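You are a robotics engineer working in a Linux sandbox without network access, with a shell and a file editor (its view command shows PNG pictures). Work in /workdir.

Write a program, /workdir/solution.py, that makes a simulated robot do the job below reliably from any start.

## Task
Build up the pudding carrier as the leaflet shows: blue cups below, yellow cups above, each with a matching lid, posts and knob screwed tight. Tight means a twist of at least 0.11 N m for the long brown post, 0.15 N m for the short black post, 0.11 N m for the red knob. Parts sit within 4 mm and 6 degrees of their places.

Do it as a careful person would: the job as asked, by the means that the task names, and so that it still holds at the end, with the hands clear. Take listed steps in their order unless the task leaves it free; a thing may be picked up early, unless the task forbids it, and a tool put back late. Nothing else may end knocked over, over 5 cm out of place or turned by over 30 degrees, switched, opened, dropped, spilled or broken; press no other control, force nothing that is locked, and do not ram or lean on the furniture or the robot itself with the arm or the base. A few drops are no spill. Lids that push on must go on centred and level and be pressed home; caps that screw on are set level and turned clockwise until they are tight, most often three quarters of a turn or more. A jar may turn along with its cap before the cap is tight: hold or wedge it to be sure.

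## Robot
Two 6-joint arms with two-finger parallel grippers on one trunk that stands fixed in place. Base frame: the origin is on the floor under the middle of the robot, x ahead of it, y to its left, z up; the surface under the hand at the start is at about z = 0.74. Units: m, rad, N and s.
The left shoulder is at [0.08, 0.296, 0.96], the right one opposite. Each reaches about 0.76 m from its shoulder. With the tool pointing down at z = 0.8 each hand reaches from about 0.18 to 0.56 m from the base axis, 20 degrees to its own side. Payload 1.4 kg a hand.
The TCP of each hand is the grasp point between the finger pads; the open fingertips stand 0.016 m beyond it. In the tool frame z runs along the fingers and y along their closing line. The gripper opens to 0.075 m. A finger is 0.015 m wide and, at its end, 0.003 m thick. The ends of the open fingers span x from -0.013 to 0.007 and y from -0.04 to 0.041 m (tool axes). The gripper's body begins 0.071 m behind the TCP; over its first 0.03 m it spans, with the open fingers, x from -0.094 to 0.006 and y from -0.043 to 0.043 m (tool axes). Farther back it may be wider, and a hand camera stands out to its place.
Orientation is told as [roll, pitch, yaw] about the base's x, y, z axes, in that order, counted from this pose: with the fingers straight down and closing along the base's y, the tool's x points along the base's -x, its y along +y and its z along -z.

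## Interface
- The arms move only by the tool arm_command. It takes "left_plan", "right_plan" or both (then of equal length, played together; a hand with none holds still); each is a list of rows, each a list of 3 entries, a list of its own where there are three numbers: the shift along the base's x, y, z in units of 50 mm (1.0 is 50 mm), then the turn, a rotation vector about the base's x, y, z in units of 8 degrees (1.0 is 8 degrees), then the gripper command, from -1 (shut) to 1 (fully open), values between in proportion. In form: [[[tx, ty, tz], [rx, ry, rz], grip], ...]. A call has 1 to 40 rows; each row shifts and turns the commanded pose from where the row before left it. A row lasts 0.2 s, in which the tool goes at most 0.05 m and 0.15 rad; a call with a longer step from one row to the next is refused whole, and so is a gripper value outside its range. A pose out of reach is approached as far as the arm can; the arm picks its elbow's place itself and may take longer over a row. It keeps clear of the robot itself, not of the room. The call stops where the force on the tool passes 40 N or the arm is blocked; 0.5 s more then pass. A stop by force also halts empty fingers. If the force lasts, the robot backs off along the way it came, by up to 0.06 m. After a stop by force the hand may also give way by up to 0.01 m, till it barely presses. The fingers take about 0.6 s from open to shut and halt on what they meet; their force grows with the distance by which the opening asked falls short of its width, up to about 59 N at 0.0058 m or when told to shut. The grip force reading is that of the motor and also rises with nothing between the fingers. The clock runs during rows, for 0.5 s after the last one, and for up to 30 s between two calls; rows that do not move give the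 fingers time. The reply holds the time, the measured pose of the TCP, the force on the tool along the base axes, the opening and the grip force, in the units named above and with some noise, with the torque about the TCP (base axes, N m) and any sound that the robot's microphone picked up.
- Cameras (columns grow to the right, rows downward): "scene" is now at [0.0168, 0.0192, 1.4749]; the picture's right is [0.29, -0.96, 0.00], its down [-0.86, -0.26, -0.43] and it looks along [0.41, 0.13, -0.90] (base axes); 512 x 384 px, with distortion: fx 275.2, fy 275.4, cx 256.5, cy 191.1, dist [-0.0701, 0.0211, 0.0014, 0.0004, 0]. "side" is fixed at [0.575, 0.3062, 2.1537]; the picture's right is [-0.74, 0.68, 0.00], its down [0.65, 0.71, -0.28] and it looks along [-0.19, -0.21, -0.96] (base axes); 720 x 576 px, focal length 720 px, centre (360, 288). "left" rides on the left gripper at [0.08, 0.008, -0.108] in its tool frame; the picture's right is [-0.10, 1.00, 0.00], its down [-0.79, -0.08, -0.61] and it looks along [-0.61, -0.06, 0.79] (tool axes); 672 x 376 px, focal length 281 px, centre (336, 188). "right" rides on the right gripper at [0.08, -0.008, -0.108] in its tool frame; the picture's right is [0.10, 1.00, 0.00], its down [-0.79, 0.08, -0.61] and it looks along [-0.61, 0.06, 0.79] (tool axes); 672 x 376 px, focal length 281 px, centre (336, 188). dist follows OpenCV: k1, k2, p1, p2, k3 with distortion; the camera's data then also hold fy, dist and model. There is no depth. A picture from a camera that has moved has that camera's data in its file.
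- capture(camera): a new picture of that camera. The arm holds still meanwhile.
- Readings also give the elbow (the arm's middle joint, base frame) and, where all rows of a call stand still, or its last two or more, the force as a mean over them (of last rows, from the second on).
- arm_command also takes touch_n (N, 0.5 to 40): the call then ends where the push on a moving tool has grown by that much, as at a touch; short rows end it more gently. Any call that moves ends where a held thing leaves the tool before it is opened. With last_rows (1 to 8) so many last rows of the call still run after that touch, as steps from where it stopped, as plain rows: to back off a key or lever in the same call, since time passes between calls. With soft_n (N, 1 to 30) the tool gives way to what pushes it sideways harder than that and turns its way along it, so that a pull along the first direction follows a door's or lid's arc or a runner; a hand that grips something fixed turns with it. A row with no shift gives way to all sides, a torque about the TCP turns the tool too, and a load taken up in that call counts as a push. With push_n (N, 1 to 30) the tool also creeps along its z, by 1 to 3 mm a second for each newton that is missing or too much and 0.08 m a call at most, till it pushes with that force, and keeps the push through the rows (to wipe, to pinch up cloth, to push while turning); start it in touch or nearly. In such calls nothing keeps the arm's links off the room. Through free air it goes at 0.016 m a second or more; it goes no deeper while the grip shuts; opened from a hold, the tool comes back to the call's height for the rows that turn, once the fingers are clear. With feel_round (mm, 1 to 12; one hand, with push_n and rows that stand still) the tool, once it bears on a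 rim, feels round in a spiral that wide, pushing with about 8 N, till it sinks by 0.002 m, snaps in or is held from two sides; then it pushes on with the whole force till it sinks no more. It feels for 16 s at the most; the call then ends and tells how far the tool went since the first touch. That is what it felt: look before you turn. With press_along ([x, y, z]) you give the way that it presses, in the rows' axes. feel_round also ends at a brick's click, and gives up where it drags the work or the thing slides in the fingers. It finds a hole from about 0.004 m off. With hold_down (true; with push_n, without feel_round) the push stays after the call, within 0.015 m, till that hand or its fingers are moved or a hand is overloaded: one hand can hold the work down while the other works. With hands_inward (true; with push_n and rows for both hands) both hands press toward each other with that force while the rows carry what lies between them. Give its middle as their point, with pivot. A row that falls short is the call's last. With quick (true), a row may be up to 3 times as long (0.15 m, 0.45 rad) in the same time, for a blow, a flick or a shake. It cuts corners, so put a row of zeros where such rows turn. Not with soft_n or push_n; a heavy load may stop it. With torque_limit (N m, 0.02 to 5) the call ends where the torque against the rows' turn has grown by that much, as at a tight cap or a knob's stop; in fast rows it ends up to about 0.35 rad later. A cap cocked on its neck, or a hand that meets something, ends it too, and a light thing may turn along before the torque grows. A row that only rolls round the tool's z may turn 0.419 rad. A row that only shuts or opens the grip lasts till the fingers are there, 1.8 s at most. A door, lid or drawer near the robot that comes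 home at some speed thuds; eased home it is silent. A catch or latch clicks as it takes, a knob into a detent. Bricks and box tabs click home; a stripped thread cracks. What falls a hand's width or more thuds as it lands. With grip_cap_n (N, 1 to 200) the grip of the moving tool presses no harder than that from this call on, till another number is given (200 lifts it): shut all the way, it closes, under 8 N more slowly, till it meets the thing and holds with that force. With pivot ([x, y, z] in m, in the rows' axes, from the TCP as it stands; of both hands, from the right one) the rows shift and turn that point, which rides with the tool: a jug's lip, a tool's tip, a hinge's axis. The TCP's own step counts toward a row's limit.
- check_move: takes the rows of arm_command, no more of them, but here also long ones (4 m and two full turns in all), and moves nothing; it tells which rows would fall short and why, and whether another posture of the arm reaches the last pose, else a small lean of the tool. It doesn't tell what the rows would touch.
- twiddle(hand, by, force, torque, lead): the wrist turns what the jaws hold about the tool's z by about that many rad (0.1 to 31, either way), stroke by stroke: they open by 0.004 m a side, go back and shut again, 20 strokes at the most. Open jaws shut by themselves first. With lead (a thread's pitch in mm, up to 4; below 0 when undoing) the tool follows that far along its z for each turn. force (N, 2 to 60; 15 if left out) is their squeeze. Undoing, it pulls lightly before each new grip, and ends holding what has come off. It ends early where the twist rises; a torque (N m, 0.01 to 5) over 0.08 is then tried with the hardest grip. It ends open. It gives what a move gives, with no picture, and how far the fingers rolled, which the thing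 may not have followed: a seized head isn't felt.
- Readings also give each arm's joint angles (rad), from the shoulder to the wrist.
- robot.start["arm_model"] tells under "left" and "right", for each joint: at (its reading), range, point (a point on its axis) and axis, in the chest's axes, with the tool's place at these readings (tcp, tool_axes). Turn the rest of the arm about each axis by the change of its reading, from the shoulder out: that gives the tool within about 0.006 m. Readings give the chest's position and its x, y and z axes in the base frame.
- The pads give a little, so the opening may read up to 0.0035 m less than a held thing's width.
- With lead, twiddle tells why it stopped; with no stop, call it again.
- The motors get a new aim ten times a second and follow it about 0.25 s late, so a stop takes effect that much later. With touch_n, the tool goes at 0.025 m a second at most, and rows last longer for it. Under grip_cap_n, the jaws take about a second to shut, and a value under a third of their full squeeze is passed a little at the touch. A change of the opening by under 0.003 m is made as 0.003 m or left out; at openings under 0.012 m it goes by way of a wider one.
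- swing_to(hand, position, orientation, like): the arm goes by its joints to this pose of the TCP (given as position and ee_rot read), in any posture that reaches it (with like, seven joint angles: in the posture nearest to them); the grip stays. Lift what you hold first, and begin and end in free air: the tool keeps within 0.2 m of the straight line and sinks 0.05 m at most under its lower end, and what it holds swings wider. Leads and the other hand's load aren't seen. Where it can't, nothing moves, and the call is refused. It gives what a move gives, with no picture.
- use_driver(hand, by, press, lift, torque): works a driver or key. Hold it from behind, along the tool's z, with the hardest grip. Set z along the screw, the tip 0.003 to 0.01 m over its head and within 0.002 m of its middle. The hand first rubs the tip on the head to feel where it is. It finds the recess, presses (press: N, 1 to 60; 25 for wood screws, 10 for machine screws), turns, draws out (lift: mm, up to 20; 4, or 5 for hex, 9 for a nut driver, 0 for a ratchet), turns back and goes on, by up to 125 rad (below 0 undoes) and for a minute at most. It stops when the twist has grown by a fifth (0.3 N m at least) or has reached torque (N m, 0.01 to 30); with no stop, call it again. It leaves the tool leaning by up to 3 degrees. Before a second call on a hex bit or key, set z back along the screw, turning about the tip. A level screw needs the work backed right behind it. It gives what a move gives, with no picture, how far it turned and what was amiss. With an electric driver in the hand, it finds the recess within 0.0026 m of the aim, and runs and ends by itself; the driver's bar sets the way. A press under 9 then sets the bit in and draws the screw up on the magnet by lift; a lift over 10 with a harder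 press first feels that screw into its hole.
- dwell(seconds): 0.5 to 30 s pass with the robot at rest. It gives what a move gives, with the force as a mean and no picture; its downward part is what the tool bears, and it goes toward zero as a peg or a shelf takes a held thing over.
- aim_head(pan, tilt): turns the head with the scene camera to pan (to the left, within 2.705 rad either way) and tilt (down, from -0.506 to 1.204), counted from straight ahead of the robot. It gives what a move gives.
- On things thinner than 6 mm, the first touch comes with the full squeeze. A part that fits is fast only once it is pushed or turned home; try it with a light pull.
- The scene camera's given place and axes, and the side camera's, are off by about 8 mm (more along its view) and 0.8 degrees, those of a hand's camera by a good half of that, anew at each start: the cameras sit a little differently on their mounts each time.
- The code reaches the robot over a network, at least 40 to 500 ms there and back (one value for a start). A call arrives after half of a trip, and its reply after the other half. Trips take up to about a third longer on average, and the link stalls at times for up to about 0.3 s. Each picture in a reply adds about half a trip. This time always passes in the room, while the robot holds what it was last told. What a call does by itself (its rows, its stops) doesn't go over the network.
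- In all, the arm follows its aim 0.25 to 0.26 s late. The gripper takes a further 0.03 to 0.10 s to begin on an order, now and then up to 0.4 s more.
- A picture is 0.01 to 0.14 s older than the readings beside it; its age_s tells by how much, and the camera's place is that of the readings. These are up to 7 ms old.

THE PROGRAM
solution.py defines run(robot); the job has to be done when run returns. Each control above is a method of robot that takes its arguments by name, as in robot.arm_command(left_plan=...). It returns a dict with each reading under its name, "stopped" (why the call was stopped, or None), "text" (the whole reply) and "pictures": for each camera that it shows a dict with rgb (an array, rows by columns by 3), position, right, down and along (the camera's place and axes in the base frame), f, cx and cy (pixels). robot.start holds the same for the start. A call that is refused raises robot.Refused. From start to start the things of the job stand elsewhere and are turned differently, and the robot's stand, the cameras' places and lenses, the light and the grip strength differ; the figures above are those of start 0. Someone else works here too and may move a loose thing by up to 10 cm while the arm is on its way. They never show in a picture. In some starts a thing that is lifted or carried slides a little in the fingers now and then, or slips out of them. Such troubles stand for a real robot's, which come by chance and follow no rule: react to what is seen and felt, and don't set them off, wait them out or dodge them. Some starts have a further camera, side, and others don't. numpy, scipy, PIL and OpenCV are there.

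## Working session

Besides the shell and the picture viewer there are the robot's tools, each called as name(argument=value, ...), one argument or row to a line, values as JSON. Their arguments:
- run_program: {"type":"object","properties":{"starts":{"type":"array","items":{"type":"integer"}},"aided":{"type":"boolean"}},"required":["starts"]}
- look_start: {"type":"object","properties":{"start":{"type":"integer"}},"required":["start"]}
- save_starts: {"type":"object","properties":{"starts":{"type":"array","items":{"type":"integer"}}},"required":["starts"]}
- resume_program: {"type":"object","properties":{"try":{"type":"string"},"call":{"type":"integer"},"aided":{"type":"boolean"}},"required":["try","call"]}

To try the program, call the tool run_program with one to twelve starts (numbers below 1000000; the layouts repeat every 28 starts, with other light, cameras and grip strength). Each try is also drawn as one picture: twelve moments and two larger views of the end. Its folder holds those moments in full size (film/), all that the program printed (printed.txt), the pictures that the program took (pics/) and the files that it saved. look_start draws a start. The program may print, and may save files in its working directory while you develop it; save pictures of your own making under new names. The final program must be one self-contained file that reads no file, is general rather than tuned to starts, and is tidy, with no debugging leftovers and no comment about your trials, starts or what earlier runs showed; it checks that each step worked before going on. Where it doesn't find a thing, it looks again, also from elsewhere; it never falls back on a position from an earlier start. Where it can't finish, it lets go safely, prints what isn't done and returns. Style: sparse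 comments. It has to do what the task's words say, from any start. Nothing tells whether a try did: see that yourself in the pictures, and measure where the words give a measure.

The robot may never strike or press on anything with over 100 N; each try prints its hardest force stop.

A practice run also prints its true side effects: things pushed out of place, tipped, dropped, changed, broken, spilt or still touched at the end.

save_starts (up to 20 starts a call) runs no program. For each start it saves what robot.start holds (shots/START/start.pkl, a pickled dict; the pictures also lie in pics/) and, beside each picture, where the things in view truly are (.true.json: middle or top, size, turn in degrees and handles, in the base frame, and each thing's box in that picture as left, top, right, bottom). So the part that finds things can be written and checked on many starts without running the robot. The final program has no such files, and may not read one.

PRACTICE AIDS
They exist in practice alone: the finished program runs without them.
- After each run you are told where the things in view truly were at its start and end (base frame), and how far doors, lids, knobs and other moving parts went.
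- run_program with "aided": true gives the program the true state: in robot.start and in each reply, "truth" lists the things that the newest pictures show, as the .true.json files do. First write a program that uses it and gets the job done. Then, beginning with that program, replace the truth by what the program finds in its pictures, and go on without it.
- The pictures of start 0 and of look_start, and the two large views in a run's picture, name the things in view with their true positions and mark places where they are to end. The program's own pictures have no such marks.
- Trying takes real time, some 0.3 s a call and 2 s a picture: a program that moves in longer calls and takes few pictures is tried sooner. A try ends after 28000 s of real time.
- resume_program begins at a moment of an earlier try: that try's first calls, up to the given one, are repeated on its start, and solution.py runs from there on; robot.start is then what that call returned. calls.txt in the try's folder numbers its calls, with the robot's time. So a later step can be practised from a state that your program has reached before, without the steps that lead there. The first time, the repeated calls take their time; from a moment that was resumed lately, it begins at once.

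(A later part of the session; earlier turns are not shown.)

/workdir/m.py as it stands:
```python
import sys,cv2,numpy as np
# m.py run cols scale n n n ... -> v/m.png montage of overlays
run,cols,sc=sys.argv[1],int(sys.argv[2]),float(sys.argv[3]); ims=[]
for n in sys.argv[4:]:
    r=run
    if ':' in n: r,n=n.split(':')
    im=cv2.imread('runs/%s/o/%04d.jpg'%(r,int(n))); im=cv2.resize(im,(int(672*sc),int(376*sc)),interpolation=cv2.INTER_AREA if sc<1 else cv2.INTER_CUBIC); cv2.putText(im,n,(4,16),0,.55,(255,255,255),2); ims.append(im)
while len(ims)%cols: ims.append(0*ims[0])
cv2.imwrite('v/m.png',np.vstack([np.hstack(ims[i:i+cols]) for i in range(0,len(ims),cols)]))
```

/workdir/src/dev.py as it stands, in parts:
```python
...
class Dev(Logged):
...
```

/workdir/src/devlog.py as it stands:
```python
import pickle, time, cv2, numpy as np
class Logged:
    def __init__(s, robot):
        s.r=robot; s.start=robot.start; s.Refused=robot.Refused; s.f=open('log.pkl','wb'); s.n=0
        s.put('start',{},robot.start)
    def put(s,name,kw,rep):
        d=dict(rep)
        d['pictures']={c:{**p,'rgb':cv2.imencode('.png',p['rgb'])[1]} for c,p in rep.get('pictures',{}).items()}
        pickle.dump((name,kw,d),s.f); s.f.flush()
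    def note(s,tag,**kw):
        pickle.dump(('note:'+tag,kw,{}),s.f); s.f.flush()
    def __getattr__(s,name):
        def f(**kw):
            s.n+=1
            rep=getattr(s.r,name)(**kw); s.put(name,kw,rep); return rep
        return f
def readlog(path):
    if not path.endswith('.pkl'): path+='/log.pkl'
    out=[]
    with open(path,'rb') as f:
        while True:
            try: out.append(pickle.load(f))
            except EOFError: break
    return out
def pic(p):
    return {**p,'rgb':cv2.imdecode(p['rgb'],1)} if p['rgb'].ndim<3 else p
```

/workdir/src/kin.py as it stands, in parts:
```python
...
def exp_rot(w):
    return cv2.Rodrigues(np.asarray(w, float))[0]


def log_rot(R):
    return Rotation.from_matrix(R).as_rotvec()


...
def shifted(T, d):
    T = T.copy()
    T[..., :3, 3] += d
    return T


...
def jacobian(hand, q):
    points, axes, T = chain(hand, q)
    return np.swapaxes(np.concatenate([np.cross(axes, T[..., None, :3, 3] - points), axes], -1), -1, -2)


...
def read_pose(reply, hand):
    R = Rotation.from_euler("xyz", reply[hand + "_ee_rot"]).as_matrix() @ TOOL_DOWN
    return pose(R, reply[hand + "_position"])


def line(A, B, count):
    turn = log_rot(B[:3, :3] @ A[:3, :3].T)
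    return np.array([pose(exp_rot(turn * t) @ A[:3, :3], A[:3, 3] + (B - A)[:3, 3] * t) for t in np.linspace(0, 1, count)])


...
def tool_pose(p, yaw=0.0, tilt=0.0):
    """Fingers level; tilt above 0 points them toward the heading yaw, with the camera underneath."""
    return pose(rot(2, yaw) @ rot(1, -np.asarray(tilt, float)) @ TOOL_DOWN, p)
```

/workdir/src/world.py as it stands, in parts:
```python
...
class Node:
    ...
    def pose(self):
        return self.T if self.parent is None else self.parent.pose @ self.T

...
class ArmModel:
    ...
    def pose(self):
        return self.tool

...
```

```bash
cd /workdir; cat > t_n6.py <<'E'
import sys; sys.path.insert(0,'src')
from devlog import *
from body import *
np.set_printoptions(precision=1,suppress=True,linewidth=200)
def seq(run,h):
    L=readlog('runs/'+run); n=0; out=[]; cmd=read_pose(L[0][2],h); epoch=0
    for name,kw,rep in L:
        if not name.startswith('note') and name!='start': n+=1
        if name=='arm_command' and h+'_plan' in kw:
            rows=kw[h+'_plan']; path=[cmd]
            for s,r,g in rows:
                cmd=pose(exp_rot(np.array(r)*np.radians(8))@cmd[:3,:3],cmd[:3,3]+np.array(s)*.05); path.append(cmd)
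            T=read_pose(rep,h)
            if rep['stopped']: cmd=T; epoch+=1
            out.append(dict(n=n,epoch=epoch,cmd=cmd,T=T,q=ik(h,T)[0],aim=ik(h,cmd)[0],path=ik(h,np.array(path))[0],rows=len(rows),stop=rep['stopped'],t=rep['time_s'],F=np.array(rep[h+'_force']),M=np.array(rep[h+'_torque'])))
    return out
if __name__=='__main__':
    S=seq(sys.argv[1],sys.argv[2])
    for a,b in zip(S,S[1:]):
        if int(sys.argv[3])<=b['n']<=int(sys.argv[4]):
            tau=jacobian(sys.argv[2],b['q']).T@np.r_[b['F'],b['M']]
            print(b['n'],b['rows'],'bend %.2f'%(b['q'][2]-.24),'daim',np.round((b['aim']-a['aim'])*1000).astype(int),'dq',np.round((b['q']-a['q'])*1000).astype(int),'lag',np.round((b['aim']-b['q'])*1000).astype(int),'tau',tau)
E
python3 t_n6.py 014_start18 right 327 346; python3 t_n6.py 014_start18 left 300 316;  python3 t_n6.py 014_start18 left 356 392
```

```text
327 1 bend 1.38 daim [ 0  0 19  0  0  0] dq [ 1  3 12 -4 -1  0] lag [-9 10  2 15  3  5] tau [-0.  -0.8 -0.3  0.1  0.   0. ]
328 2 bend 1.37 daim [0 0 0 0 0 0] dq [-1 -1 -4  1  2  2] lag [-8 12  6 13  1  3] tau [-0.1 -1.1 -0.5  0.1 -0.1  0. ]
329 4 bend 1.34 daim [  1 -94 -58 111   0   1] dq [ -3 -67 -30  98  -1   3] lag [ -4 -14 -23  26   2   1] tau [ 0.1  0.6 -0.3 -0.6  0.1 -0.2]
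331 17 bend 0.55 daim [ 648  347 -744  270  289 1003] dq [ 637  342 -794  312  296 1004] lag [  7  -9  28 -15  -6   0] tau [-0.4  0.2 -0.1 -0.2 -0.1  0. ]
333 2 bend 0.59 daim [ 10   6  67 -77  -1 -15] dq [ 10   8  43 -60  -2  -8] lag [  7 -12  52 -32  -6  -7] tau [-0.4 -1.  -0.6 -0.2 -0.1  0. ]
335 1 bend 0.60 daim [ -1   1 -11   0   0   0] dq [ 1  4  2 -8  1  0] lag [  5 -15  39 -24  -7  -7] tau [0.  1.2 2.1 1.9 0.  0. ]
336 1 bend 0.62 daim [-7  0 10  0  0  0] dq [ -4  -2  23 -13   1  -1] lag [  2 -12  26 -11  -7  -6] tau [-0.5 -0.5 -1.2 -1.1 -0.2  0.1]
337 1 bend 0.63 daim [  0 -30  -1   1   0   0] dq [ 2 -9  7 -4 -1  0] lag [  0 -34  18  -7  -7  -7] tau [ 0.  -0.7 -2.9 -3.   0.  -0.1]
338 2 bend 0.66 daim [ -2  33  34 -39 -10   9] dq [ -3  -1  39 -47   0   1] lag [  2   1  13   2 -17   1] tau [ 0.4 -2.6 -3.3 -2.2  0.1 -0.1]
339 1 bend 0.69 daim [  0 -38  21   1   0   0] dq [  2 -16  26 -11  -5  -2] lag [  1 -22   8  13 -12   2] tau [-0.3 -0.8 -2.7 -2.6 -0.1 -0.1]
340 1 bend 0.70 daim [-1 18 -2  0  0  0] dq [-1 -2  8 -6  2 -1] lag [  1  -2  -2  19 -14   3] tau [ 0.6  1.1  1.7  1.3  0.2 -0.1]
341 1 bend 0.69 daim [ 0  2 -6  0  0  0] dq [ 0  0 -7  7 -4  1] lag [  1   0  -1  12 -11   1] tau [ 0.2 -0.   0.   0.1  0.1 -0.1]
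342 1 bend 0.69 daim [0 4 2 0 0 0] dq [ 0  0  0  4  2 -2] lag [  1   4   1   8 -12   3] tau [ 0.1 -0.2 -0.6 -0.5  0.  -0. ]
343 1 bend 0.66 daim [  0   6 -10   0   0   0] dq [ -1  15 -28  20   1   1] lag [  2  -5  18 -12 -13   2] tau [ 0.4  1.9  3.5  3.   0.1 -0.1]
344 1 bend 0.67 daim [0 0 0 0 0 0] dq [ 0 -2  5 -5  0  0] lag [  2  -3  13  -8 -13   2] tau [-0.1 -0.7 -1.1 -0.8  0.  -0. ]
345 5 bend 0.69 daim [  -2 -130   30   89    1    0] dq [  -2 -105   21   83   -1    2] lag [  2 -28  23  -2 -11   1] tau [-0.2 -0.4 -1.7 -1.8 -0.1  0. ]
300 1 bend 1.66 daim [ 0  0 16  0  0  0] dq [ 2  2  2 -7 -3  1] lag [  6  11  11  -9  -5 -10] tau [-0.2 -0.3  0.   0.1 -0.1  0.1]
301 1 bend 1.67 daim [0 2 5 0 0 0] dq [0 7 7 4 2 2] lag [  6   6   9 -13  -7 -11] tau [ 0.3  0.2  1.1  0.8  0.1 -0.1]
302 2 bend 1.67 daim [0 0 0 0 0 0] dq [ 1  0 -1  1 -7 -1] lag [  5   5  10 -13   0 -10] tau [ 0.2 -0.2  0.4  0.4  0.1 -0. ]
303 3 bend 1.63 daim [   1 -101  -58  128   -1    0] dq [  3 -80 -40 109   1  -3] lag [  3 -16  -9   6  -1  -7] tau [ 0.2  1.   1.1  0.4  0.  -0. ]
305 9 bend 0.84 daim [-358  377 -777  420  -89 -240] dq [-350  354 -791  441  -89 -242] lag [ -4   6   6 -15  -1  -5] tau [ 0.5  1.9  3.2  2.4  0.2 -0. ]
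307 2 bend 0.87 daim [ -8  13  60 -74  13  14] dq [-11  20  31 -59   9   7] lag [ -1  -1  34 -30   3   2] tau [ 0.3 -0.8 -0.4  0.1  0.1 -0.1]
309 1 bend 0.88 daim [ 0  0 -5  0  0  0] dq [  1  -3   8 -12  -2  -1] lag [ -2   2  21 -18   5   3] tau [ 0.1 -0.9 -0.6 -0.2  0.1 -0. ]
310 1 bend 0.90 daim [0 0 9 0 0 0] dq [ -1  -1  24 -12   3   1] lag [-1  2  7 -6  2  2] tau [-0.3 -0.6 -1.2 -0.9 -0.1 -0. ]
311 1 bend 0.91 daim [  0 -32   0   0   0   0] dq [ 1 -6  5 -3 -1 -1] lag [ -2 -24   2  -4   3   3] tau [ 0.1  0.2 -1.3 -1.5 -0.   0. ]
312 2 bend 0.91 daim [  2  40  14 -34  -4   1] dq [  1   3   8 -25  -1   1] lag [ -1  13   7 -13   0   3] tau [-0.5 -0.7 -0.4  0.  -0.2  0. ]
313 1 bend 0.92 daim [ 0 -6 12  0  0  0] dq [-1  4  2  5  1  2] lag [  0   3  18 -18  -1   1] tau [ 0.  -0.3  0.3  0.6 -0.   0. ]
314 1 bend 0.92 daim [0 2 0 0 0 0] dq [ 1 -2  7 -4 -1  1] lag [  0   7  11 -14  -1   0] tau [-0.3 -0.1 -0.2 -0.1 -0.1  0. ]
315 1 bend 0.92 daim [0 0 0 0 0 0] dq [ 2  1 -2  2 -2 -2] lag [ -2   6  13 -16   2   1] tau [ 0.2 -0.9 -0.4  0.   0.1  0. ]
316 5 bend 0.94 daim [  -1 -133   15   98    2    3] dq [  -2 -108   21   78   -1    4] lag [ -2 -19   7   4   5   1] tau [ 0.  -0.8 -2.4 -2.1 -0.   0. ]
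356 2 bend 1.07 daim [0 0 0 0 0 0] dq [ 0  4  2 -2  3  0] lag [ 0  7  0  0  5 -3] tau [-0.2 -0.2 -0.1  0.1 -0.1  0. ]
357 3 bend 1.02 daim [  0 -74 -65 108   0   0] dq [ -1 -51 -56 101   3  -1] lag [  1 -17  -9   8   2  -3] tau [ 0.3  0.5 -0.3 -0.6  0.1 -0.1]
359 12 bend 0.73 daim [-788   85 -288  210  -13  361] dq [-780   63 -292  215  -14  352] lag [-7  5 -5  3  4  6] tau [-0.5 -0.2 -0.9 -0.9 -0.1  0. ]
361 2 bend 0.77 daim [ -7  14  53 -63  19  10] dq [ -8  11  42 -57  18  11] lag [-5  8  6 -3  5  5] tau [ 0.4  0.8  1.8  1.5  0.1 -0.1]
363 1 bend 0.77 daim [-4  0  1  0  0  0] dq [-3  2  1 -1  0  3] lag [-6  6  6 -2  5  2] tau [-0.1 -0.   0.2  0.2 -0.1 -0. ]
364 3 bend 0.78 daim [  3  19  11 -19 -11  -2] dq [-1  9  8 -8  0 -1] lag [ -2  16   8 -13  -5   1] tau [ 0.2 -1.8 -1.4 -0.5  0.1 -0. ]
365 1 bend 0.77 daim [  4   6 -21   0   0   0] dq [  2   5 -10   6  -2   0] lag [  0  17  -4 -19  -3   1] tau [ 0.7 -0.5  1.2  1.6  0.3 -0. ]
366 1 bend 0.76 daim [ 0  6 -8  0  0  0] dq [ 1  3 -5  5  0  1] lag [ -1  21  -6 -24  -3   0] tau [0.3 0.5 2.1 2.  0.1 0. ]
367 1 bend 0.75 daim [ 0 10 -6  0  0  0] dq [  1   7 -13  12   0   1] lag [ -2  24   1 -36  -3  -1] tau [-0.5 -0.   1.8  2.  -0.2  0.1]
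368 1 bend 0.73 daim [ -5   4 -12   0   0   0] dq [ -3  10 -20  18   2   1] lag [ -4  17   9 -53  -4  -2] tau [ 0.1 -2.7 -2.5 -1.2  0.1  0.1]
369 1 bend 0.71 daim [  0  13 -19   0   0   0] dq [  0   9 -16  13   0   2] lag [ -3  21   6 -67  -4  -4] tau [ 0.5 -0.4  1.6  2.1  0.1 -0. ]
370 1 bend 0.77 daim [  7 -67  49  -8  -1  -8] dq [  4 -31  58 -51  -1  -4] lag [  0 -14  -3 -24  -4  -8] tau [-0.  -1.3 -2.3 -1.8 -0.   0.1]
372 1 bend 0.81 daim [  0 -12  23   0   0   0] dq [ -1 -18  34 -28   0   0] lag [  1  -8 -14   4  -4  -9] tau [-0.1  0.5  0.4  0.1  0.   0. ]
373 1 bend 0.82 daim [  0 -17  26   0   0   0] dq [ -1 -11  16  -3   0   0] lag [  1 -14  -4   7  -4  -8] tau [-0.2 -0.9 -2.8 -2.5 -0.   0. ]
374 1 bend 0.82 daim [ 0 -6 -8  0  0  0] dq [ 2 -3 -5  5  0 -2] lag [ -1 -17  -7   1  -5  -6] tau [ 0.2  1.   0.5 -0.1  0.1 -0. ]
375 2 bend 0.77 daim [  0  70 -43   4  -1   3] dq [  0  33 -49  23   0   0] lag [  0  20  -1 -18  -6  -3] tau [0.3 0.3 1.8 1.8 0.1 0. ]
376 1 bend 0.76 daim [-6  4  7  0  0  0] dq [ -4   6 -12  13   0   0] lag [ -3  19  18 -31  -5  -3] tau [ 0.1 -2.  -1.4 -0.3  0.1  0. ]
377 1 bend 0.74 daim [  0  10 -28   0   0   0] dq [  2  12 -21  16  -2   0] lag [ -5  17  11 -48  -3  -3] tau [-0.1  0.1  2.   2.2  0.   0.1]
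378 1 bend 0.73 daim [  0  12 -17   0   0   0] dq [-2  3 -6  5  2  0] lag [ -3  25   0 -53  -5  -3] tau [ 0.5 -0.7  1.6  2.2  0.2 -0. ]
379 1 bend 0.73 daim [ 0 11 -6  0  0  0] dq [0 0 0 0 0 0] lag [ -3  36  -7 -52  -5  -3] tau [ 0.5 -1.7  0.3  1.4  0.2 -0. ]
380 1 bend 0.71 daim [ 0 11 -3  0  0  0] dq [  0  11 -21  19   1   1] lag [ -3  36  10 -71  -5  -4] tau [-0.1 -2.6 -0.8  0.7  0.1  0. ]
381 1 bend 0.76 daim [  7 -77  48  -8   0  -1] dq [  3 -31  54 -47   0   0] lag [  1 -10   4 -32  -6  -5] tau [ 0.2 -1.3 -1.6 -1.   0.   0.1]
383 1 bend 0.39 daim [  -9  230 -397  265    3   18] dq [  -3  219 -374  328    8   14] lag [ -5   1 -20 -94 -11  -1] tau [ 0.7 -0.   0.6  0.8  0.1  0.1]
384 1 bend 0.36 daim [ -2 -34   7 -49 -12 -12] dq [  1 -10 -28 -23  -3  -2] lag [  -7  -23   16 -120  -20  -11] tau [ 0.5 -2.3 -2.4 -1.8  0.2  0.1]
385 1 bend 0.43 daim [ -3  -3  18 -33  -6   0] dq [ -1 -35  63 -50  -1   0] lag [ -10    9  -29 -103  -25  -10] tau [ 0.2 -1.2 -0.3  0.3 -0.   0.2]
386 4 bend 0.39 daim [  1  31   7 -26   4  -1] dq [  0  20 -35  21   2  -2] lag [  -8   20   13 -150  -23   -9] tau [ 0.6 -1.5  0.9  2.3  0.2  0.1]
387 1 bend 0.35 daim [ -3  34 -54  -5   0   0] dq [  1  19 -36  21  -1   1] lag [ -12   35   -6 -176  -21  -11] tau [ 0.5 -1.2  2.   3.7  0.   0.2]
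388 1 bend 0.46 daim [ -4 -57  86 -54   1   0] dq [   0  -51  103 -112   12    0] lag [ -16   28  -23 -118  -33  -11] tau [ 1.1 -1.2  0.5  1.6  0.4  0. ]
389 1 bend 0.41 daim [ -5  36 -33  30 -15   0] dq [ -1  34 -50  42   3  -3] lag [ -21   30   -6 -130  -51   -8] tau [ 2.  -2.9 -1.2  0.6  0.7 -0. ]
390 1 bend 0.41 daim [ -6   1  11   3 -16  13] dq [ 0  1 -1  2 -2  2] lag [ -27   31    5 -129  -65    4] tau [ 2.3 -3.3 -1.5  0.4  0.7 -0. ]
391 1 bend 0.43 daim [-12   5   1   3   0  -1] dq [ -1 -10  21 -12  -1   1] lag [ -38   45  -14 -114  -64    2] tau [ 2.5 -4.4 -2.4 -0.   0.7 -0. ]
392 1 bend 0.42 daim [0 0 0 0 0 0] dq [-16   2  -4 -17  -2   2] lag [-22  43 -10 -97 -62   0] tau [ 1.7 -1.7 -0.   1.3  0.6 -0. ]
```

```bash
cd /workdir; cat > solution.py <<'E'
import sys; sys.path.insert(0,'/workdir/src')
from job import *
from dev import *
def run(robot):
    robot=Dev(robot); h='left'
    cmd=[read_pose(robot.start,h)]
    def to(T,n=None,rest=0,**kw):
        d=np.linalg.norm((T-cmd[0])[:3,3])/.04; a=np.linalg.norm(log_rot(T[:3,:3]@cmd[0][:3,:3].T))/.12
        n=n or int(max(d,a))+1
        P=line(cmd[0],T,n+1)
        rows=[[((b-a)[:3,3]/.05).tolist(),(log_rot(b[:3,:3]@a[:3,:3].T)/np.radians(8)).tolist(),1] for a,b in zip(P,P[1:])]+[[[0,0,0],[0,0,0],1]]*rest
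        r=robot.arm_command(left_plan=rows,**kw); cmd[0]=T
        if r['stopped']: cmd[0]=read_pose(r,h)
        return r
    rng=np.random.default_rng(0)
    for p in ((.513,.10,.86),(.40,.2,.88)):
        T=tool_pose(p,-.43,.28)
        to(shifted(T,.03*UP))
        for k in range(4): to(cmd[0])
        for rep in range(2):
            to(T,2)
            for k in range(5):
                if rep: robot.dwell(seconds=.7)
                else: to(cmd[0])
            to(shifted(T,.03*UP),2)
            for k in range(5):
                if rep: robot.dwell(seconds=.7)
                else: to(cmd[0])
        to(T,2); q0=ik(h,T)[0]
        for j in range(5):
            for s in [1]*4+[-1]*8+[1]*4:
                q=ik(h,cmd[0])[0]; q[j]+=s*(.004,.007,.005,.005,.005)[j]; to(fk(h,q))
E
echo
```

```text
(no output)
```

run_program(
  starts=[0],
  aided=true,
)

```text
start 0: the program ran to its end; ended at 187 s after 220 calls; force stops 0; side effects: none; picture: runs/015_start0/film.png
truly, at the start (base frame, m): upper tier middle [0.457, -0.136, 0.764], turned -91.0 degrees; blue pudding cup middle [0.459, 0.25, 0.775], turned -90.0 degrees; blue cup lid middle [0.34, 0.452, 0.767], turned -143.0 degrees; blue pudding cup middle [0.359, 0.337, 0.775], turned -90.0 degrees; blue cup lid middle [0.529, 0.104, 0.763], turned 137.0 degrees; blue pudding cup middle [0.227, 0.008, 0.775], turned 8.0 degrees; blue cup lid middle [0.252, -0.07, 0.767], turned 91.0 degrees; yellow pudding cup middle [0.459, 0.337, 0.775], turned -90.0 degrees; yellow cup lid middle [0.249, 0.265, 0.767], turned -151.0 degrees; yellow pudding cup middle [0.475, 0.437, 0.775], turned 58.0 degrees; yellow cup lid middle [0.23, 0.449, 0.767], turned 139.0 degrees; yellow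 pudding cup middle [0.35, 0.259, 0.775], turned -56.0 degrees; yellow cup lid middle [0.28, -0.268, 0.767], turned 152.0 degrees; long brown post middle [0.236, 0.167, 0.767], turned 9.0 degrees; short black post middle [0.319, -0.168, 0.766], turned 94.0 degrees; red knob middle [0.334, -0.027, 0.767], turned 175.0 degrees
truly, at the end (base frame, m): upper tier middle [0.457, -0.136, 0.764], turned -91.0 degrees; blue pudding cup middle [0.459, 0.25, 0.775], turned -90.0 degrees; blue cup lid middle [0.34, 0.452, 0.767], turned -143.0 degrees; blue pudding cup middle [0.359, 0.337, 0.775], turned -90.0 degrees; blue cup lid middle [0.529, 0.104, 0.763], turned 137.0 degrees; blue pudding cup middle [0.227, 0.008, 0.775], turned 8.0 degrees; blue cup lid middle [0.252, -0.07, 0.767], turned 91.0 degrees; yellow pudding cup middle [0.459, 0.337, 0.775], turned -90.0 degrees; yellow cup lid middle [0.249, 0.265, 0.767], turned -151.0 degrees; yellow pudding cup middle [0.475, 0.437, 0.775], turned 58.0 degrees; yellow cup lid middle [0.23, 0.449, 0.767], turned 139.0 degrees; yellow pudding cup middle [0.35, 0.259, 0.775], turned -56.0 degrees; yellow cup lid middle [0.28, -0.268, 0.767], turned 152.0 degrees; long brown post middle [0.236, 0.167, 0.767], turned 9.0 degrees; short black post middle [0.319, -0.168, 0.766], turned 94.0 degrees; red knob middle [0.334, -0.027, 0.767], turned 175.0 degrees
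```

```bash
cd /workdir; cat > t_n7.py <<'E'
import sys; sys.path.insert(0,'src')
from devlog import *
from body import *
np.set_printoptions(precision=1,suppress=True,linewidth=200)
L=readlog('runs/'+sys.argv[1]); h='left'; cmd=read_pose(L[0][2],h); pa=pq=ik(h,cmd)[0]
f=lambda v:' '.join('%4d'%x for x in np.clip(np.round(v*1000),-999,999))
for n,(name,kw,rep) in enumerate(L[1:],1):
    if name=='arm_command':
        for s,r,g in kw[h+'_plan']: cmd=pose(exp_rot(np.array(r)*np.radians(8))@cmd[:3,:3],cmd[:3,3]+np.array(s)*.05)
    T=read_pose(rep,h); q=ik(h,T)[0]; a=ik(h,cmd)[0]
    if int(sys.argv[2])<=n<=int(sys.argv[3]): print('%3d'%n,name[0],f((a-pa)[:5]),'|',f(q-pq),'|',f(a-q),'|',(T-cmd)[:3,3]*1000)
    pa,pq=a,q
E
python3 t_n7.py 015_start0 1 94
```

```text
  1 a -195  703 -733 -255    2 | -195  687 -720 -257    5 -226 |    0   16  -13    2   -2   -9 | [-1.4  0.6  3.9]
  2 a    0    0    0    0    0 |    0    0    0   -1   -2    0 |    0   15  -13    3    0   -8 | [-1.4  0.5  3.7]
  3 a    0    0    0    0    0 |    0    0    0    0    0    0 |    0   15  -13    3    0   -8 | [-1.4  0.4  3.6]
  4 a    0    0    0    0    0 |    0    0    0    0    0    0 |    0   15  -13    3    0   -8 | [-1.4  0.4  3.6]
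  5 a    0    0    0    0    0 |    0    0    0    0    0    0 |    0   15  -13    3    0   -9 | [-1.4  0.3  3.6]
  6 a    0    9  102 -112    0 |    1    7   91 -110    1   -2 |   -1   18   -2    2   -2   -7 | [ 1.6 -0.1  7.8]
  7 a    0    0    0    0    0 |   -1    2   -3    3    0   -1 |    0   15    1   -1   -1   -6 | [ 1.3 -0.5  7.5]
  8 a    0    0    0    0    0 |    0    0    0    0    0    0 |    0   15    1   -1   -1   -6 | [ 1.3 -0.5  7.5]
  9 a    0    0    0    0    0 |    0    0    1   -1    0    0 |    0   16   -1    0   -2   -6 | [ 1.2 -0.5  7.4]
 10 a    0    0    0    0    0 |    0    0    0    0    0    0 |    0   16   -1    0   -2   -6 | [ 1.2 -0.5  7.3]
 11 a    0    0    0    0    0 |    0    0    0    0    0    0 |    0   16   -1    0   -2   -6 | [ 1.2 -0.5  7.3]
 12 a    0   -9 -102  112    0 |   -1    3  -81   99    0    1 |    1    3  -22   13   -2   -7 | [-2.   0.5 -4.4]
 13 a    0    0    0    0    0 |    0    1   -1    1    0    0 |    1    2  -21   12   -2   -6 | [-1.9  0.5 -4.3]
 14 a    0    0    0    0    0 |    0    0    0    0    0    0 |    1    2  -21   12   -2   -7 | [-1.9  0.4 -4.3]
 15 a    0    0    0    0    0 |    0    0    0    0    0    0 |    1    2  -20   12   -2   -7 | [-1.9  0.4 -4.2]
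 16 a    0    0    0    0    0 |    0    1   -1    0    0    0 |    1    2  -19   11   -2   -7 | [-1.8  0.4 -4.2]
 17 a    0    0    0    0    0 |    0    0    0    0    0    0 |    1    2  -19   11   -2   -7 | [-1.8  0.4 -4.1]
 18 a    0    9  102 -112    0 |    2   -5   82 -101   -1   -3 |   -1   17    2    1   -1   -3 | [ 2.2 -0.5  8.4]
 19 d    0    0    0    0    0 |    0    2   -4    3    0    0 |   -1   15    5   -3   -1   -3 | [ 2.1 -0.5  8.3]
 20 d    0    0    0    0    0 |    0    0    1   -1    0    0 |   -1   15    4   -2   -1   -3 | [ 2.  -0.5  8.2]
 21 d    0    0    0    0    0 |    0    0    0    0    0    0 |   -1   15    4   -2   -1   -3 | [ 2.  -0.5  8.1]
 22 d    0    0    0    0    0 |    0   -1    2   -1    0    0 |   -1   16    2   -1   -1   -3 | [ 1.9 -0.4  8. ]
 23 d    0    0    0    0    0 |    0    0    0    0    0    0 |   -1   16    2    0   -1   -3 | [ 1.9 -0.4  7.9]
 24 a    0   -9 -102  112    0 |   -1    6  -92  105    1    1 |    0    0   -9    6   -1   -4 | [-0.7  0.1 -2.4]
 25 d    0    0    0    0    0 |    0    0   -1    0    0    0 |    0   -1   -8    6   -1   -4 | [-0.6  0.2 -2.4]
 26 d    0    0    0    0    0 |    0   -3    5   -4    0    0 |    0    2  -13   10   -1   -4 | [-0.6  0.2 -2.3]
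 27 d    0    0    0    0    0 |    0    1   -1    0    0    0 |    0    2  -12    9   -1   -4 | [-0.5  0.2 -2.3]
 28 d    0    0    0    0    0 |    0    0   -1    1    0    0 |    0    1  -11    9   -1   -4 | [-0.5  0.1 -2.2]
 29 d    0    0    0    0    0 |    0    0    0    0    0    0 |    0    1  -11    9   -1   -4 | [-0.5  0.1 -2.2]
 30 a    0    9  102 -112    0 |    0   -5   93 -107    0    0 |    0   16   -2    4   -1   -4 | [ 1.8 -0.9  7.2]
 31 a    4    0    0    0    0 |    2    1   -1    1   -1   -2 |    2   14    0    3    0   -2 | [ 1.4 -1.8  6.8]
 32 a    4    0    0    0    0 |    1    7   -5    7    0    1 |    5    7    5   -4   -1   -3 | [ 0.  -2.6  4.5]
 33 a    4    0    0    0    0 |    3    2   -2    2    0    0 |    6    4    6   -6   -1   -3 | [-0.5 -3.   3.7]
 34 a    4    0    0    0    0 |    5    0   -1    1    0    1 |    5    4    7   -7   -1   -3 | [-0.3 -2.3  3.6]
 35 a   -4    0    0    0    0 |   -3    1    0   -1    0    1 |    3    3    7   -6   -1   -4 | [ 0.  -1.7  3.3]
 36 a   -4    0    0    0    0 |   -1    0    1   -1    0   -1 |    0    4    6   -5   -1   -3 | [ 0.8 -0.2  3.3]
 37 a   -4    0    0    0    0 |   -2    0    6   -4   -1   -3 |   -3    4    0   -1    0    0 | [0.6 1.1 1.9]
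 38 a   -4    0    0    0    0 |   -3    0    0    1    0    1 |   -3    4   -1   -2    0   -1 | [0.3 1.6 1.7]
 39 a   -4    0    0    0    0 |   -5   -2    2   -4    0    0 |   -3    6   -3    2    0    0 | [0.8 1.  2. ]
 40 a   -4    0    0    0    0 |   -3    2   -1    1    0    0 |   -3    4   -2    1    0   -1 | [0.8 1.4 1.3]
 41 a   -4    0    0    0    0 |   -4   -3    3   -2    0    0 |   -3    6   -4    3    0   -1 | [0.8 1.4 1.9]
 42 a   -4    0    0    0    0 |   -3    0    2   -2    0    1 |   -5    6   -6    5    0   -1 | [1.1 2.  1.5]
 43 a    4    0    0    0    0 |    1    0    0    1    0   -1 |   -2    7   -6    4    0    0 | [0.4 0.7 1.7]
 44 a    4    0    0    0    0 |    3    2   -3    1    0    0 |    0    5   -3    3    0    0 | [ 0.4 -0.1  1.7]
 45 a    4    0    0    0    0 |    2   -1    3   -1    0    0 |    2    6   -6    4    0    0 | [-0.3 -1.   1.6]
 46 a    4    0    0    0    0 |    1    0    4   -5    1    2 |    5    6  -10    9   -1   -2 | [-1.  -2.4  0.3]
 47 a    0    7    0    0    0 |    1    5   -8   10    0    1 |    4    8   -2   -1   -1   -3 | [-0.7 -1.8  3.1]
 48 a    0    7    0    0    0 |    0    2    0    0   -1   -4 |    4   13   -2   -1    0    1 | [-0.4 -2.1  5.6]
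 49 a    0    7    0    0    0 |    0    0   11  -11    0    0 |    4   20  -13   10    0    1 | [ 0.  -2.2  6.3]
 50 a    0    7    0    0    0 |    0   15  -11   13    1    3 |    4   13   -2   -3   -1   -3 | [-0.6 -1.7  5.5]
 51 a    0   -7    0    0    0 |    0   -1    1   -3    0   -2 |    4    7   -3    0    0   -1 | [-0.9 -1.7  2.6]
 52 a    0   -7    0    0    0 |    0    1   -8   10    0    0 |    4   -1    4  -10    0   -1 | [-1.9 -1.2  0.6]
 53 a    0   -7    0    0    0 |    1   -1    1   -7   -2   -1 |    3   -7    3   -2    2    0 | [-1.1 -1.5 -2.4]
 54 a    0   -7    0    0    0 |    0   -1   -1    0    0    0 |    3  -13    4   -2    2    0 | [-1.4 -1.4 -5.1]
 55 a    0   -7    0    0    0 |   -1   -5    8   -7    4    1 |    4  -15   -3    5   -2   -1 | [-1.7 -1.  -7.7]
 56 a    0   -7    0    0    0 |    2   -4   -2    5   -4    0 |    2  -17   -1    0    2   -1 | [-2.5 -0.5 -8.7]
 57 a    0   -7    0    0    0 |    0  -10    2    0    2    0 |    2  -14   -3    0    0   -1 | [-2.5  0.  -7.8]
 58 a    0   -7    0    0    0 |    0   -7   -2    4    0    0 |    2  -15   -1   -4    0   -1 | [-2.9  0.1 -7.3]
 59 a    0    7    0    0    0 |    0    0    4   -6    0    0 |    2   -7   -5    1    0   -1 | [-2.  -0.4 -4.8]
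 60 a    0    7    0    0    0 |   -1    3   -8   10    0   -1 |    3   -3    3   -8    0    0 | [-1.9 -0.9 -0.7]
 61 a    0    7    0    0    0 |    2   -2    5  -10    0    0 |    2    6   -1    1    0   -1 | [ 0.2 -0.9  2.6]
 62 a    0    7    0    0    0 |   -1    1    1    1    0   -1 |    2   12   -2    0    0    1 | [ 0.3 -1.3  5.4]
 63 a    0    0    5    0    0 |   -1    2    9   -4    0    1 |    3   11   -6    5    0    0 | [-0.3 -1.8  3.5]
 64 a    0    0    5    0    0 |    1   -1    1    0    0   -1 |    2   12   -2    4    0    0 | [ 1.  -1.8  5.1]
 65 a    0    0    5    0    0 |   -2    2    4    7    1    2 |    4   10   -1   -3    0   -1 | [-0.8 -1.9  4.4]
 66 a    0    0    5    0    0 |    2    0    1   -2    0    0 |    2   10    3   -1    0   -1 | [ 1.  -1.6  5.4]
 67 a    0    0   -5    0    0 |   -1    2   -4    7    0   -1 |    3    8    1   -8    0    0 | [-1.1 -1.   4.1]
 68 a    0    0   -5    0    0 |    1   -1    1   -4    0    1 |    2    9   -5   -4    0   -1 | [-1.7 -0.2  2.8]
 69 a    0    0   -5    0    0 |    0    4  -16    4    0    0 |    2    5    5   -8    0   -1 | [-0.5 -0.9  3.6]
 70 a    0    0   -5    0    0 |    0   -2    4   -6    0    0 |    2    7   -4   -2    0   -1 | [-1.2 -0.5  2.3]
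 71 a    0    0   -5    0    0 |    0    2  -15    6    0    0 |    2    5    6   -8    0   -1 | [-0.3 -1.2  3.8]
 72 a    0    0   -5    0    0 |    0   -3    4   -6    0    0 |    2    7   -3   -2    0   -1 | [-1.1 -0.7  2.6]
 73 a    0    0   -5    0    0 |    1    2  -11    6    0   -1 |    1    6    3   -8    0    0 | [-1.  -0.4  3.1]
 74 a    0    0   -5    0    0 |    0    0    0    0    0    0 |    1    6   -3   -8    0    0 | [-2.2  0.2  1.7]
 75 a    0    0    5    0    0 |    0    0    0   -3    0    0 |    2    6    2   -4    0   -1 | [-0.4 -0.8  3. ]
 76 a    0    0    5    0    0 |   -1    1    5    2    0   -1 |    3    4    2   -6    0    0 | [-1.2 -1.2  2.3]
 77 a    0    0    5    0    0 |    2   -1    1   -3    0    0 |    1    5    6   -3    0    0 | [ 1.  -1.3  3.9]
 78 a    0    0    5    0    0 |    0   -3   13   -6    0    0 |    2    8   -2    3    0   -1 | [ 0.3 -1.2  3.1]
 79 a    0    0    0    5    0 |   -1    3   -5    6    0   -1 |    3    5    2    2    0    0 | [ 0.7 -2.1  3.1]
 80 a    0    0    0    5    0 |    0   -2    4   -1    0    0 |    3    7   -1    8    0    0 | [ 1.3 -2.3  3. ]
 81 a    0    0    0    5    0 |    2    1   -1    5    0    0 |    1    6    0    8    0    0 | [ 2.  -1.7  3. ]
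 82 a    0    0    0    5    0 |   -1    0    1   13   -2   -1 |    3    6   -1    0    2    0 | [-0.4 -1.7  2.6]
 83 a    0    0    0   -5    0 |    2    1   -2    1    0    0 |    1    5    1   -6    2    0 | [-1.  -0.4  2.6]
 84 a    0    0    0   -5    0 |   -1    1   -6   -1    0    1 |    1    4    8  -11    2    0 | [-0.6 -0.9  3.8]
 85 a    0    0    0   -5    0 |    0    2   -3   -1    0    0 |    1    2   11  -14    2    0 | [-0.7 -0.8  3.8]
 86 a    0    0    0   -5    0 |    1   -4    5  -11    0    0 |    1    6    6   -9    2    0 | [-0.3 -0.7  4.2]
 87 a    0    0    0   -5    0 |   -1    2   -2   -7    0    1 |    1    4    8   -7    2    0 | [ 0.3 -1.3  4. ]
 88 a    0    0    0   -5    0 |    1    1    3   -6    0   -1 |    1    4    5   -5    2    0 | [-0.  -0.8  2.9]
 89 a    0    0    0   -5    0 |    0   -1    3   -4    0    0 |    1    4    2   -6    2    0 | [-0.9 -0.6  2.5]
 90 a    0    0    0   -5    0 |   -1    1   -3    2    0    1 |    2    3    5  -14    2   -1 | [-1.9 -0.5  2.7]
 91 a    0    0    0    5    0 |    1   -3    3   -3    0   -1 |    1    6    2   -6    2    0 | [-0.6 -0.6  3.2]
 92 a    0    0    0    5    0 |    0    0    2   -2    0    0 |    1    6    0    1    2    0 | [ 0.4 -1.2  2.9]
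 93 a    0    0    0    5    0 |   -1    0   -1    5    0   -1 |    2    6    1    0    2    0 | [ 0.2 -1.8  3. ]
 94 a    0    0    0    5    0 |    1    4   -4    9    0    1 |    1    2    5   -3    2    0 | [ 0.4 -1.2  2.3]
```

```bash
cd /workdir; python3 m.py 014_start18 2 1.0 277 281 293 358 362 371
```

```text
(no output)
```

View /workdir/v/m.png

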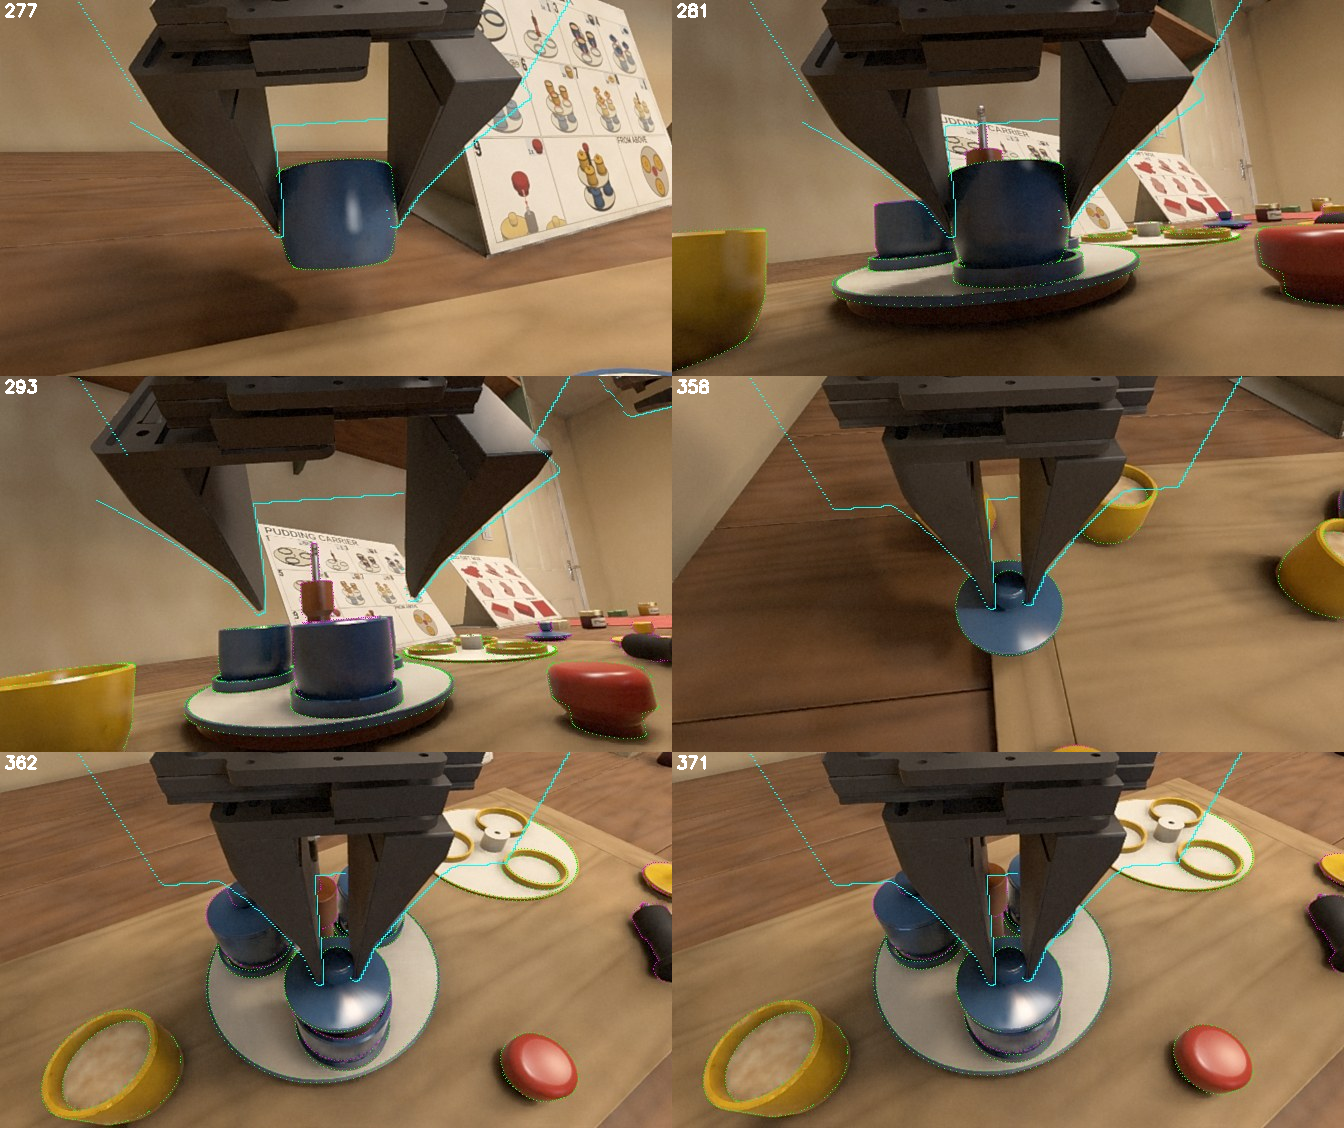

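```bash
cd /workdir; grep -E "stroke|screw|over|slid|set long" runs/014_start18/dev.txt | cut -c1-200 | sed 's/the torque grew by the amount asked/TQ/'; python3 t_n6.py 014_start18 left 84 100; python3 t_n6.py 014_start18 left 136 147
```

```text
53|84   over [0.635 0.377 0.48 ] [ 0.9  0.3  0.3  3.3 14.4  2.7]
54|86   slid [-0.  -0.   2.6]
57|89   set long post False 0.65 [ 1.6 -1.   4. ] 0.50
57|89 screw long post left 150.00 10.00
67|114   stroke False 150.56 150.56 None Tz 0.06 13.40 gap [0.5 0.4 2.5] base [0.3 0.1] -0.29
76|136   stroke False 149.83 300.39 None Tz 0.06 12.50 gap [0.2 0.1 2.6] base [0.7 1.2] -0.23
85|158   stroke False 149.38 449.77 None Tz 0.07 14.00 gap [0.2 0.1 2.3] base [1.3 0.5] -0.28
94|180   stroke False 126.08 575.86 stopped in row 23 (left hand): TQ; th Tz -0.04 14.40 gap [0.127 0.067 1.981] base [-0.4  5.9] -9.68
100|194   stroke True 22.81 598.67 None Tz 0.05 29.60 gap [0.136 0.083 1.587] base [-1.4  6.4] -9.72
109|212   stroke False 149.45 748.11 None Tz 0.06 13.10 gap [0.24  0.186 1.35 ] base [-2.4  6.5] -9.83
118|233   stroke False 142.99 891.10 stopped in row 25 (left hand): TQ; th Tz 0.00 13.00 gap [0.169 0.135 1.133] base [-1.8  6.7] -9.71
127|250   stroke True 21.90 913.01 None Tz 0.09 30.70 gap [0.155 0.107 0.764] base [-1.4  7. ] -9.66
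135|267   stroke False 149.61 1062.62 None Tz 0.03 13.60 gap [0.221 0.206 0.551] base [-1.9  7.7] -10.02
144|289   stroke False 149.19 1211.81 None Tz 0.06 12.70 gap [0.161 0.138 0.199] base [-4.8  9.8] -14.07
152|302   stroke False 13.88 1225.69 stopped in row 4 (left hand): TQ; the Tz -0.04 14.90 gap [ 0.143  0.149 -0.156] base [-5.7 10.1] -14.17
161|313   stroke True 22.37 1248.06 None Tz 0.10 29.80 gap [ 0.25   0.241 -0.33 ] base [-6.7 10. ] -14.27
167|329   stroke False 149.66 1397.73 None Tz 0.05 13.90 gap [ 0.334  0.297 -0.537] base [-5.9 11.2] -14.11
176|344   stroke False 47.75 1445.48 stopped in row 9 (left hand): TQ; the Tz -0.10 13.40 gap [ 0.265  0.273 -0.89 ] base [-5.3 10.7] -14.27
185|354   stroke True 1.94 1447.41 stopped in row 4 (left hand): TQ; the Tz -0.04 30.00 gap [ 0.293  0.254 -1.107] base [-6.3 10.6] -14.33
194|364   stroke True 10.31 1457.72 stopped in row 10 (left hand): TQ; th Tz -0.10 29.60 gap [ 0.354  0.348 -1.183] base [-6.6 10.7] -14.51
84 2 bend 0.51 daim [0 0 0 0 0 0] dq [  1 -12  10   6   2   1] lag [   2   38 -109   69  -11   36] tau [-0.6 -0.6 -0.8 -0.6 -0.3  0.1]
85 26 bend 0.41 daim [  -62     3    -2   -35  -312 -2561] dq [  -49    51  -100    52  -334 -2552] lag [-11 -10 -11 -17  12  28] tau [0.5 2.5 3.  2.3 0.1 0.5]
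86 1 bend 0.43 daim [0 0 0 0 0 0] dq [  1 -14  17 -20  -6  -7] lag [-12   4 -28   3  18  35] tau [0.1 0.2 0.2 0.2 0.1 0. ]
88 23 bend 0.32 daim [  62  131 -290  238  333 2561] dq [  43   20 -107  112  357 2559] lag [   6  115 -211  130   -6   37] tau [-0.  -0.3 -0.1  0.  -0.  -0. ]
90 1 bend 0.38 daim [  8  21  45 -15   0   0] dq [  3  21  57 -18   3   7] lag [  11  115 -223  133   -9   31] tau [ 0.2  0.2  0.  -0.1  0.1 -0. ]
91 1 bend 0.59 daim [   8 -188  314 -221  -26  -14] dq [  13 -119  216 -167  -19  -10] lag [   6   45 -125   79  -16   27] tau [0.2 1.3 1.  0.4 0.1 0. ]
92 1 bend 0.58 daim [-9  1 -6  1  0  0] dq [ -4  -2 -13  -1  -3  -1] lag [   1   48 -119   81  -13   28] tau [ 0.2  1.2  1.7  1.3  0.1 -0.2]
93 2 bend 0.59 daim [0 0 0 0 0 0] dq [ 1 -6  3 13  1 -4] lag [   1   54 -122   67  -14   31] tau [-0.4 -0.5 -0.9 -0.8 -0.2  0.1]
94 26 bend 0.48 daim [  -44     1    19   -85  -291 -2175] dq [  -44    55  -103   -18  -305 -2144] lag [0 0 0 0 0 0] tau [ 0.2 -0.2 -0.   0.1  0.  -0. ]
95 1 bend 0.49 daim [0 0 0 0 0 0] dq [-1 -1  2 -2  0  4] lag [ 1  1 -2  2  0 -4] tau [ 0.   0.4  0.4  0.3 -0.  -0. ]
97 20 bend 0.60 daim [  46  -53  100   18  307 2152] dq [  43  -48  112   10  307 2153] lag [  3  -4 -15  10   0  -4] tau [ 0.2  1.1  1.5  1.2  0.1 -0.3]
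99 2 bend 0.60 daim [0 0 0 0 0 0] dq [-1 -3  1 -1  0  0] lag [  4  -1 -16  11  -1  -5] tau [-0.2  0.2  0.7  0.8 -0.1 -0.2]
100 18 bend 0.60 daim [  -7    7    2  -69  -39 -418] dq [  -2    1    0  -64  -34 -407] lag [ -1   4 -13   5  -5 -16] tau [ 0.2 -0.2 -0.1  0.   0.2  0. ]
136 1 bend 0.51 daim [0 0 0 0 0 0] dq [ 1 -2  2 -5 -1  0] lag [  0  -7 -13   4  -7 -18] tau [ 0.1  0.5 -0.1 -0.4  0.  -0. ]
138 23 bend 0.45 daim [  49    4  -55   79  364 2574] dq [  47  -16  -57   72  354 2551] lag [  2  13 -11  11   4   4] tau [-0.6  0.2  0.7  0.8 -0.2 -0.1]
140 1 bend 0.46 daim [ 0 84 -6  8  0  0] dq [-1 74  7  3  3  3] lag [  2  22 -24  16   0   1] tau [-0.1 -0.1  0.3  0.5 -0.  -0.1]
141 1 bend 0.65 daim [   7 -162  191 -141  -25    3] dq [   6 -128  189 -143  -20    5] lag [  3 -11 -22  18  -5   0] tau [-0.3 -0.1 -1.2 -1.4 -0.   0.2]
142 1 bend 0.62 daim [ 1 -3  0  0  0  0] dq [  0   3 -28  19   0   1] lag [  4 -18   6  -1  -5  -1] tau [-0.2  1.1  1.2  0.8 -0.  -0.1]
143 2 bend 0.63 daim [0 0 0 0 0 0] dq [ 1 -5  9  1  0 -1] lag [  3 -13  -2  -2  -4   0] tau [-0.3 -0.4 -1.  -0.9 -0.   0.1]
144 26 bend 0.62 daim [  -57    22    -2   -34  -333 -2571] dq [  -54     4    -6   -28  -333 -2550] lag [  0   5   2  -8  -4 -22] tau [ 0.4 -1.1 -0.9 -0.5  0.2 -0. ]
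145 1 bend 0.62 daim [0 0 0 0 0 0] dq [-1  1 -2  0  0 -4] lag [  0   4   4  -9  -4 -17] tau [-0.2  0.6  1.2  1.1 -0.1  0.3]
147 23 bend 0.59 daim [  54    8  -47   68  346 2561] dq [  54    9  -28   44  335 2541] lag [  0   3 -15  15   7   3] tau [-0.5 -0.6 -1.2 -1.1 -0.2  0.1]
```

```bash
cd /workdir; cat > t_n1.py <<'E'
import sys; sys.path.insert(0,'src')
from devlog import *
np.set_printoptions(precision=1,suppress=True,linewidth=200)
L=readlog('runs/'+sys.argv[1]); n=0
for name,k,rep in L:
    if name=='note:nudge':
        if int(sys.argv[2])<=n<=int(sys.argv[3]): print(n,'left',k['left']*1000,'step',k['step']*1000,'got',k['got']*1000,'lead',k['lead']*1000)
    elif not name.startswith('note') and name!='start': n+=1
E
python3 t_n1.py 014_start18 78 93; python3 t_n1.py 014_start18 128 143;  python3 m.py 014_start18 2 1.0 87 89 137 139
```

```text
81 left [-0.8  0.8 -7.3] step [ 0.  15.5 -2.2  0.   0.   0. ] got [ 1.  11.1 -6.  -1.4  0.2  1.6] lead [ 2.2 16.4 -2.4 10.4  5.4  6.9]
82 left [-1.4  0.3 -3.3] step [-0.   5.   3.3  0.   0.   0. ] got [-0.3  1.4 12.5  0.2  0.2 -1.1] lead [ 2.5 15.7 -3.1 10.2  5.2  8. ]
83 left [ 1.3 -1.   0.2] step [ -1.4 -37.7  71.5 -57.    3.4  11.4] got [ -3.7 -21.7  56.  -62.3   2.5   7.7] lead [ -1.  -28.1  21.7   0.2   5.8   8.5]
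90 left [ -3.6   7.9 -19.9] step [ 9.6 30.9 17.6  0.   0.   0. ] got [  3.9  26.7  46.8 -12.    2.2   6.1] lead [  8.9  16.3 -23.    7.3   0.1  -1.9]
91 left [5.  1.  4.6] step [  13.7 -110.9  195.  -155.4  -21.1  -10.7] got [  12.5 -119.   216.  -167.2  -18.6   -9.9] lead [  4.4  -3.9 -14.8   6.7  -7.3  -5.6]
92 left [ 0.8 -1.5  1.4] step [-1.8 -0.  -5.   0.   0.   0. ] got [ -4.1  -2.4 -12.6  -0.5  -3.4  -1.1] lead [-0.9 -5.   1.4  0.9 -2.9 -4.4]
132 left [-1.4  1.2 -3.2] step [0.  4.  4.9 0.  0.  0. ] got [-1.3  1.3  8.2  5.2  1.4  2.7] lead [ 1.3 14.8  3.   1.5  3.2  6. ]
133 left [ 1.5  0.1 -1. ] step [ 1.7  5.1 -6.5  0.   0.   0. ] got [  2.5  23.3 -35.4  19.7  -0.9   0.8] lead [  2.4  -4.4  22.6 -18.1   4.1   5.3]
140 left [ -5.9   3.9 -18.6] step [ 0.  29.  16.7  0.   0.   0. ] got [-0.8 75.5  4.6  5.9  2.4  4.3] lead [  4.4 -34.4  18.3 -10.4   0.5   2.8]
141 left [ 4.1 -1.9 18.1] step [   8.  -137.   189.  -142.1  -19.9    1.3] got [   5.8 -128.3  188.6 -142.7  -20.1    4.6] lead [  5.4 -20.8   6.6  -4.5  -4.7   1.5]
142 left [1.5 0.2 4.2] step [ 1.8 -8.1 -0.   0.   0.   0. ] got [ -0.    3.4 -28.1  18.6   0.2   0.9] lead [  5.  -23.6  34.8 -23.8  -5.2   2.5]
```

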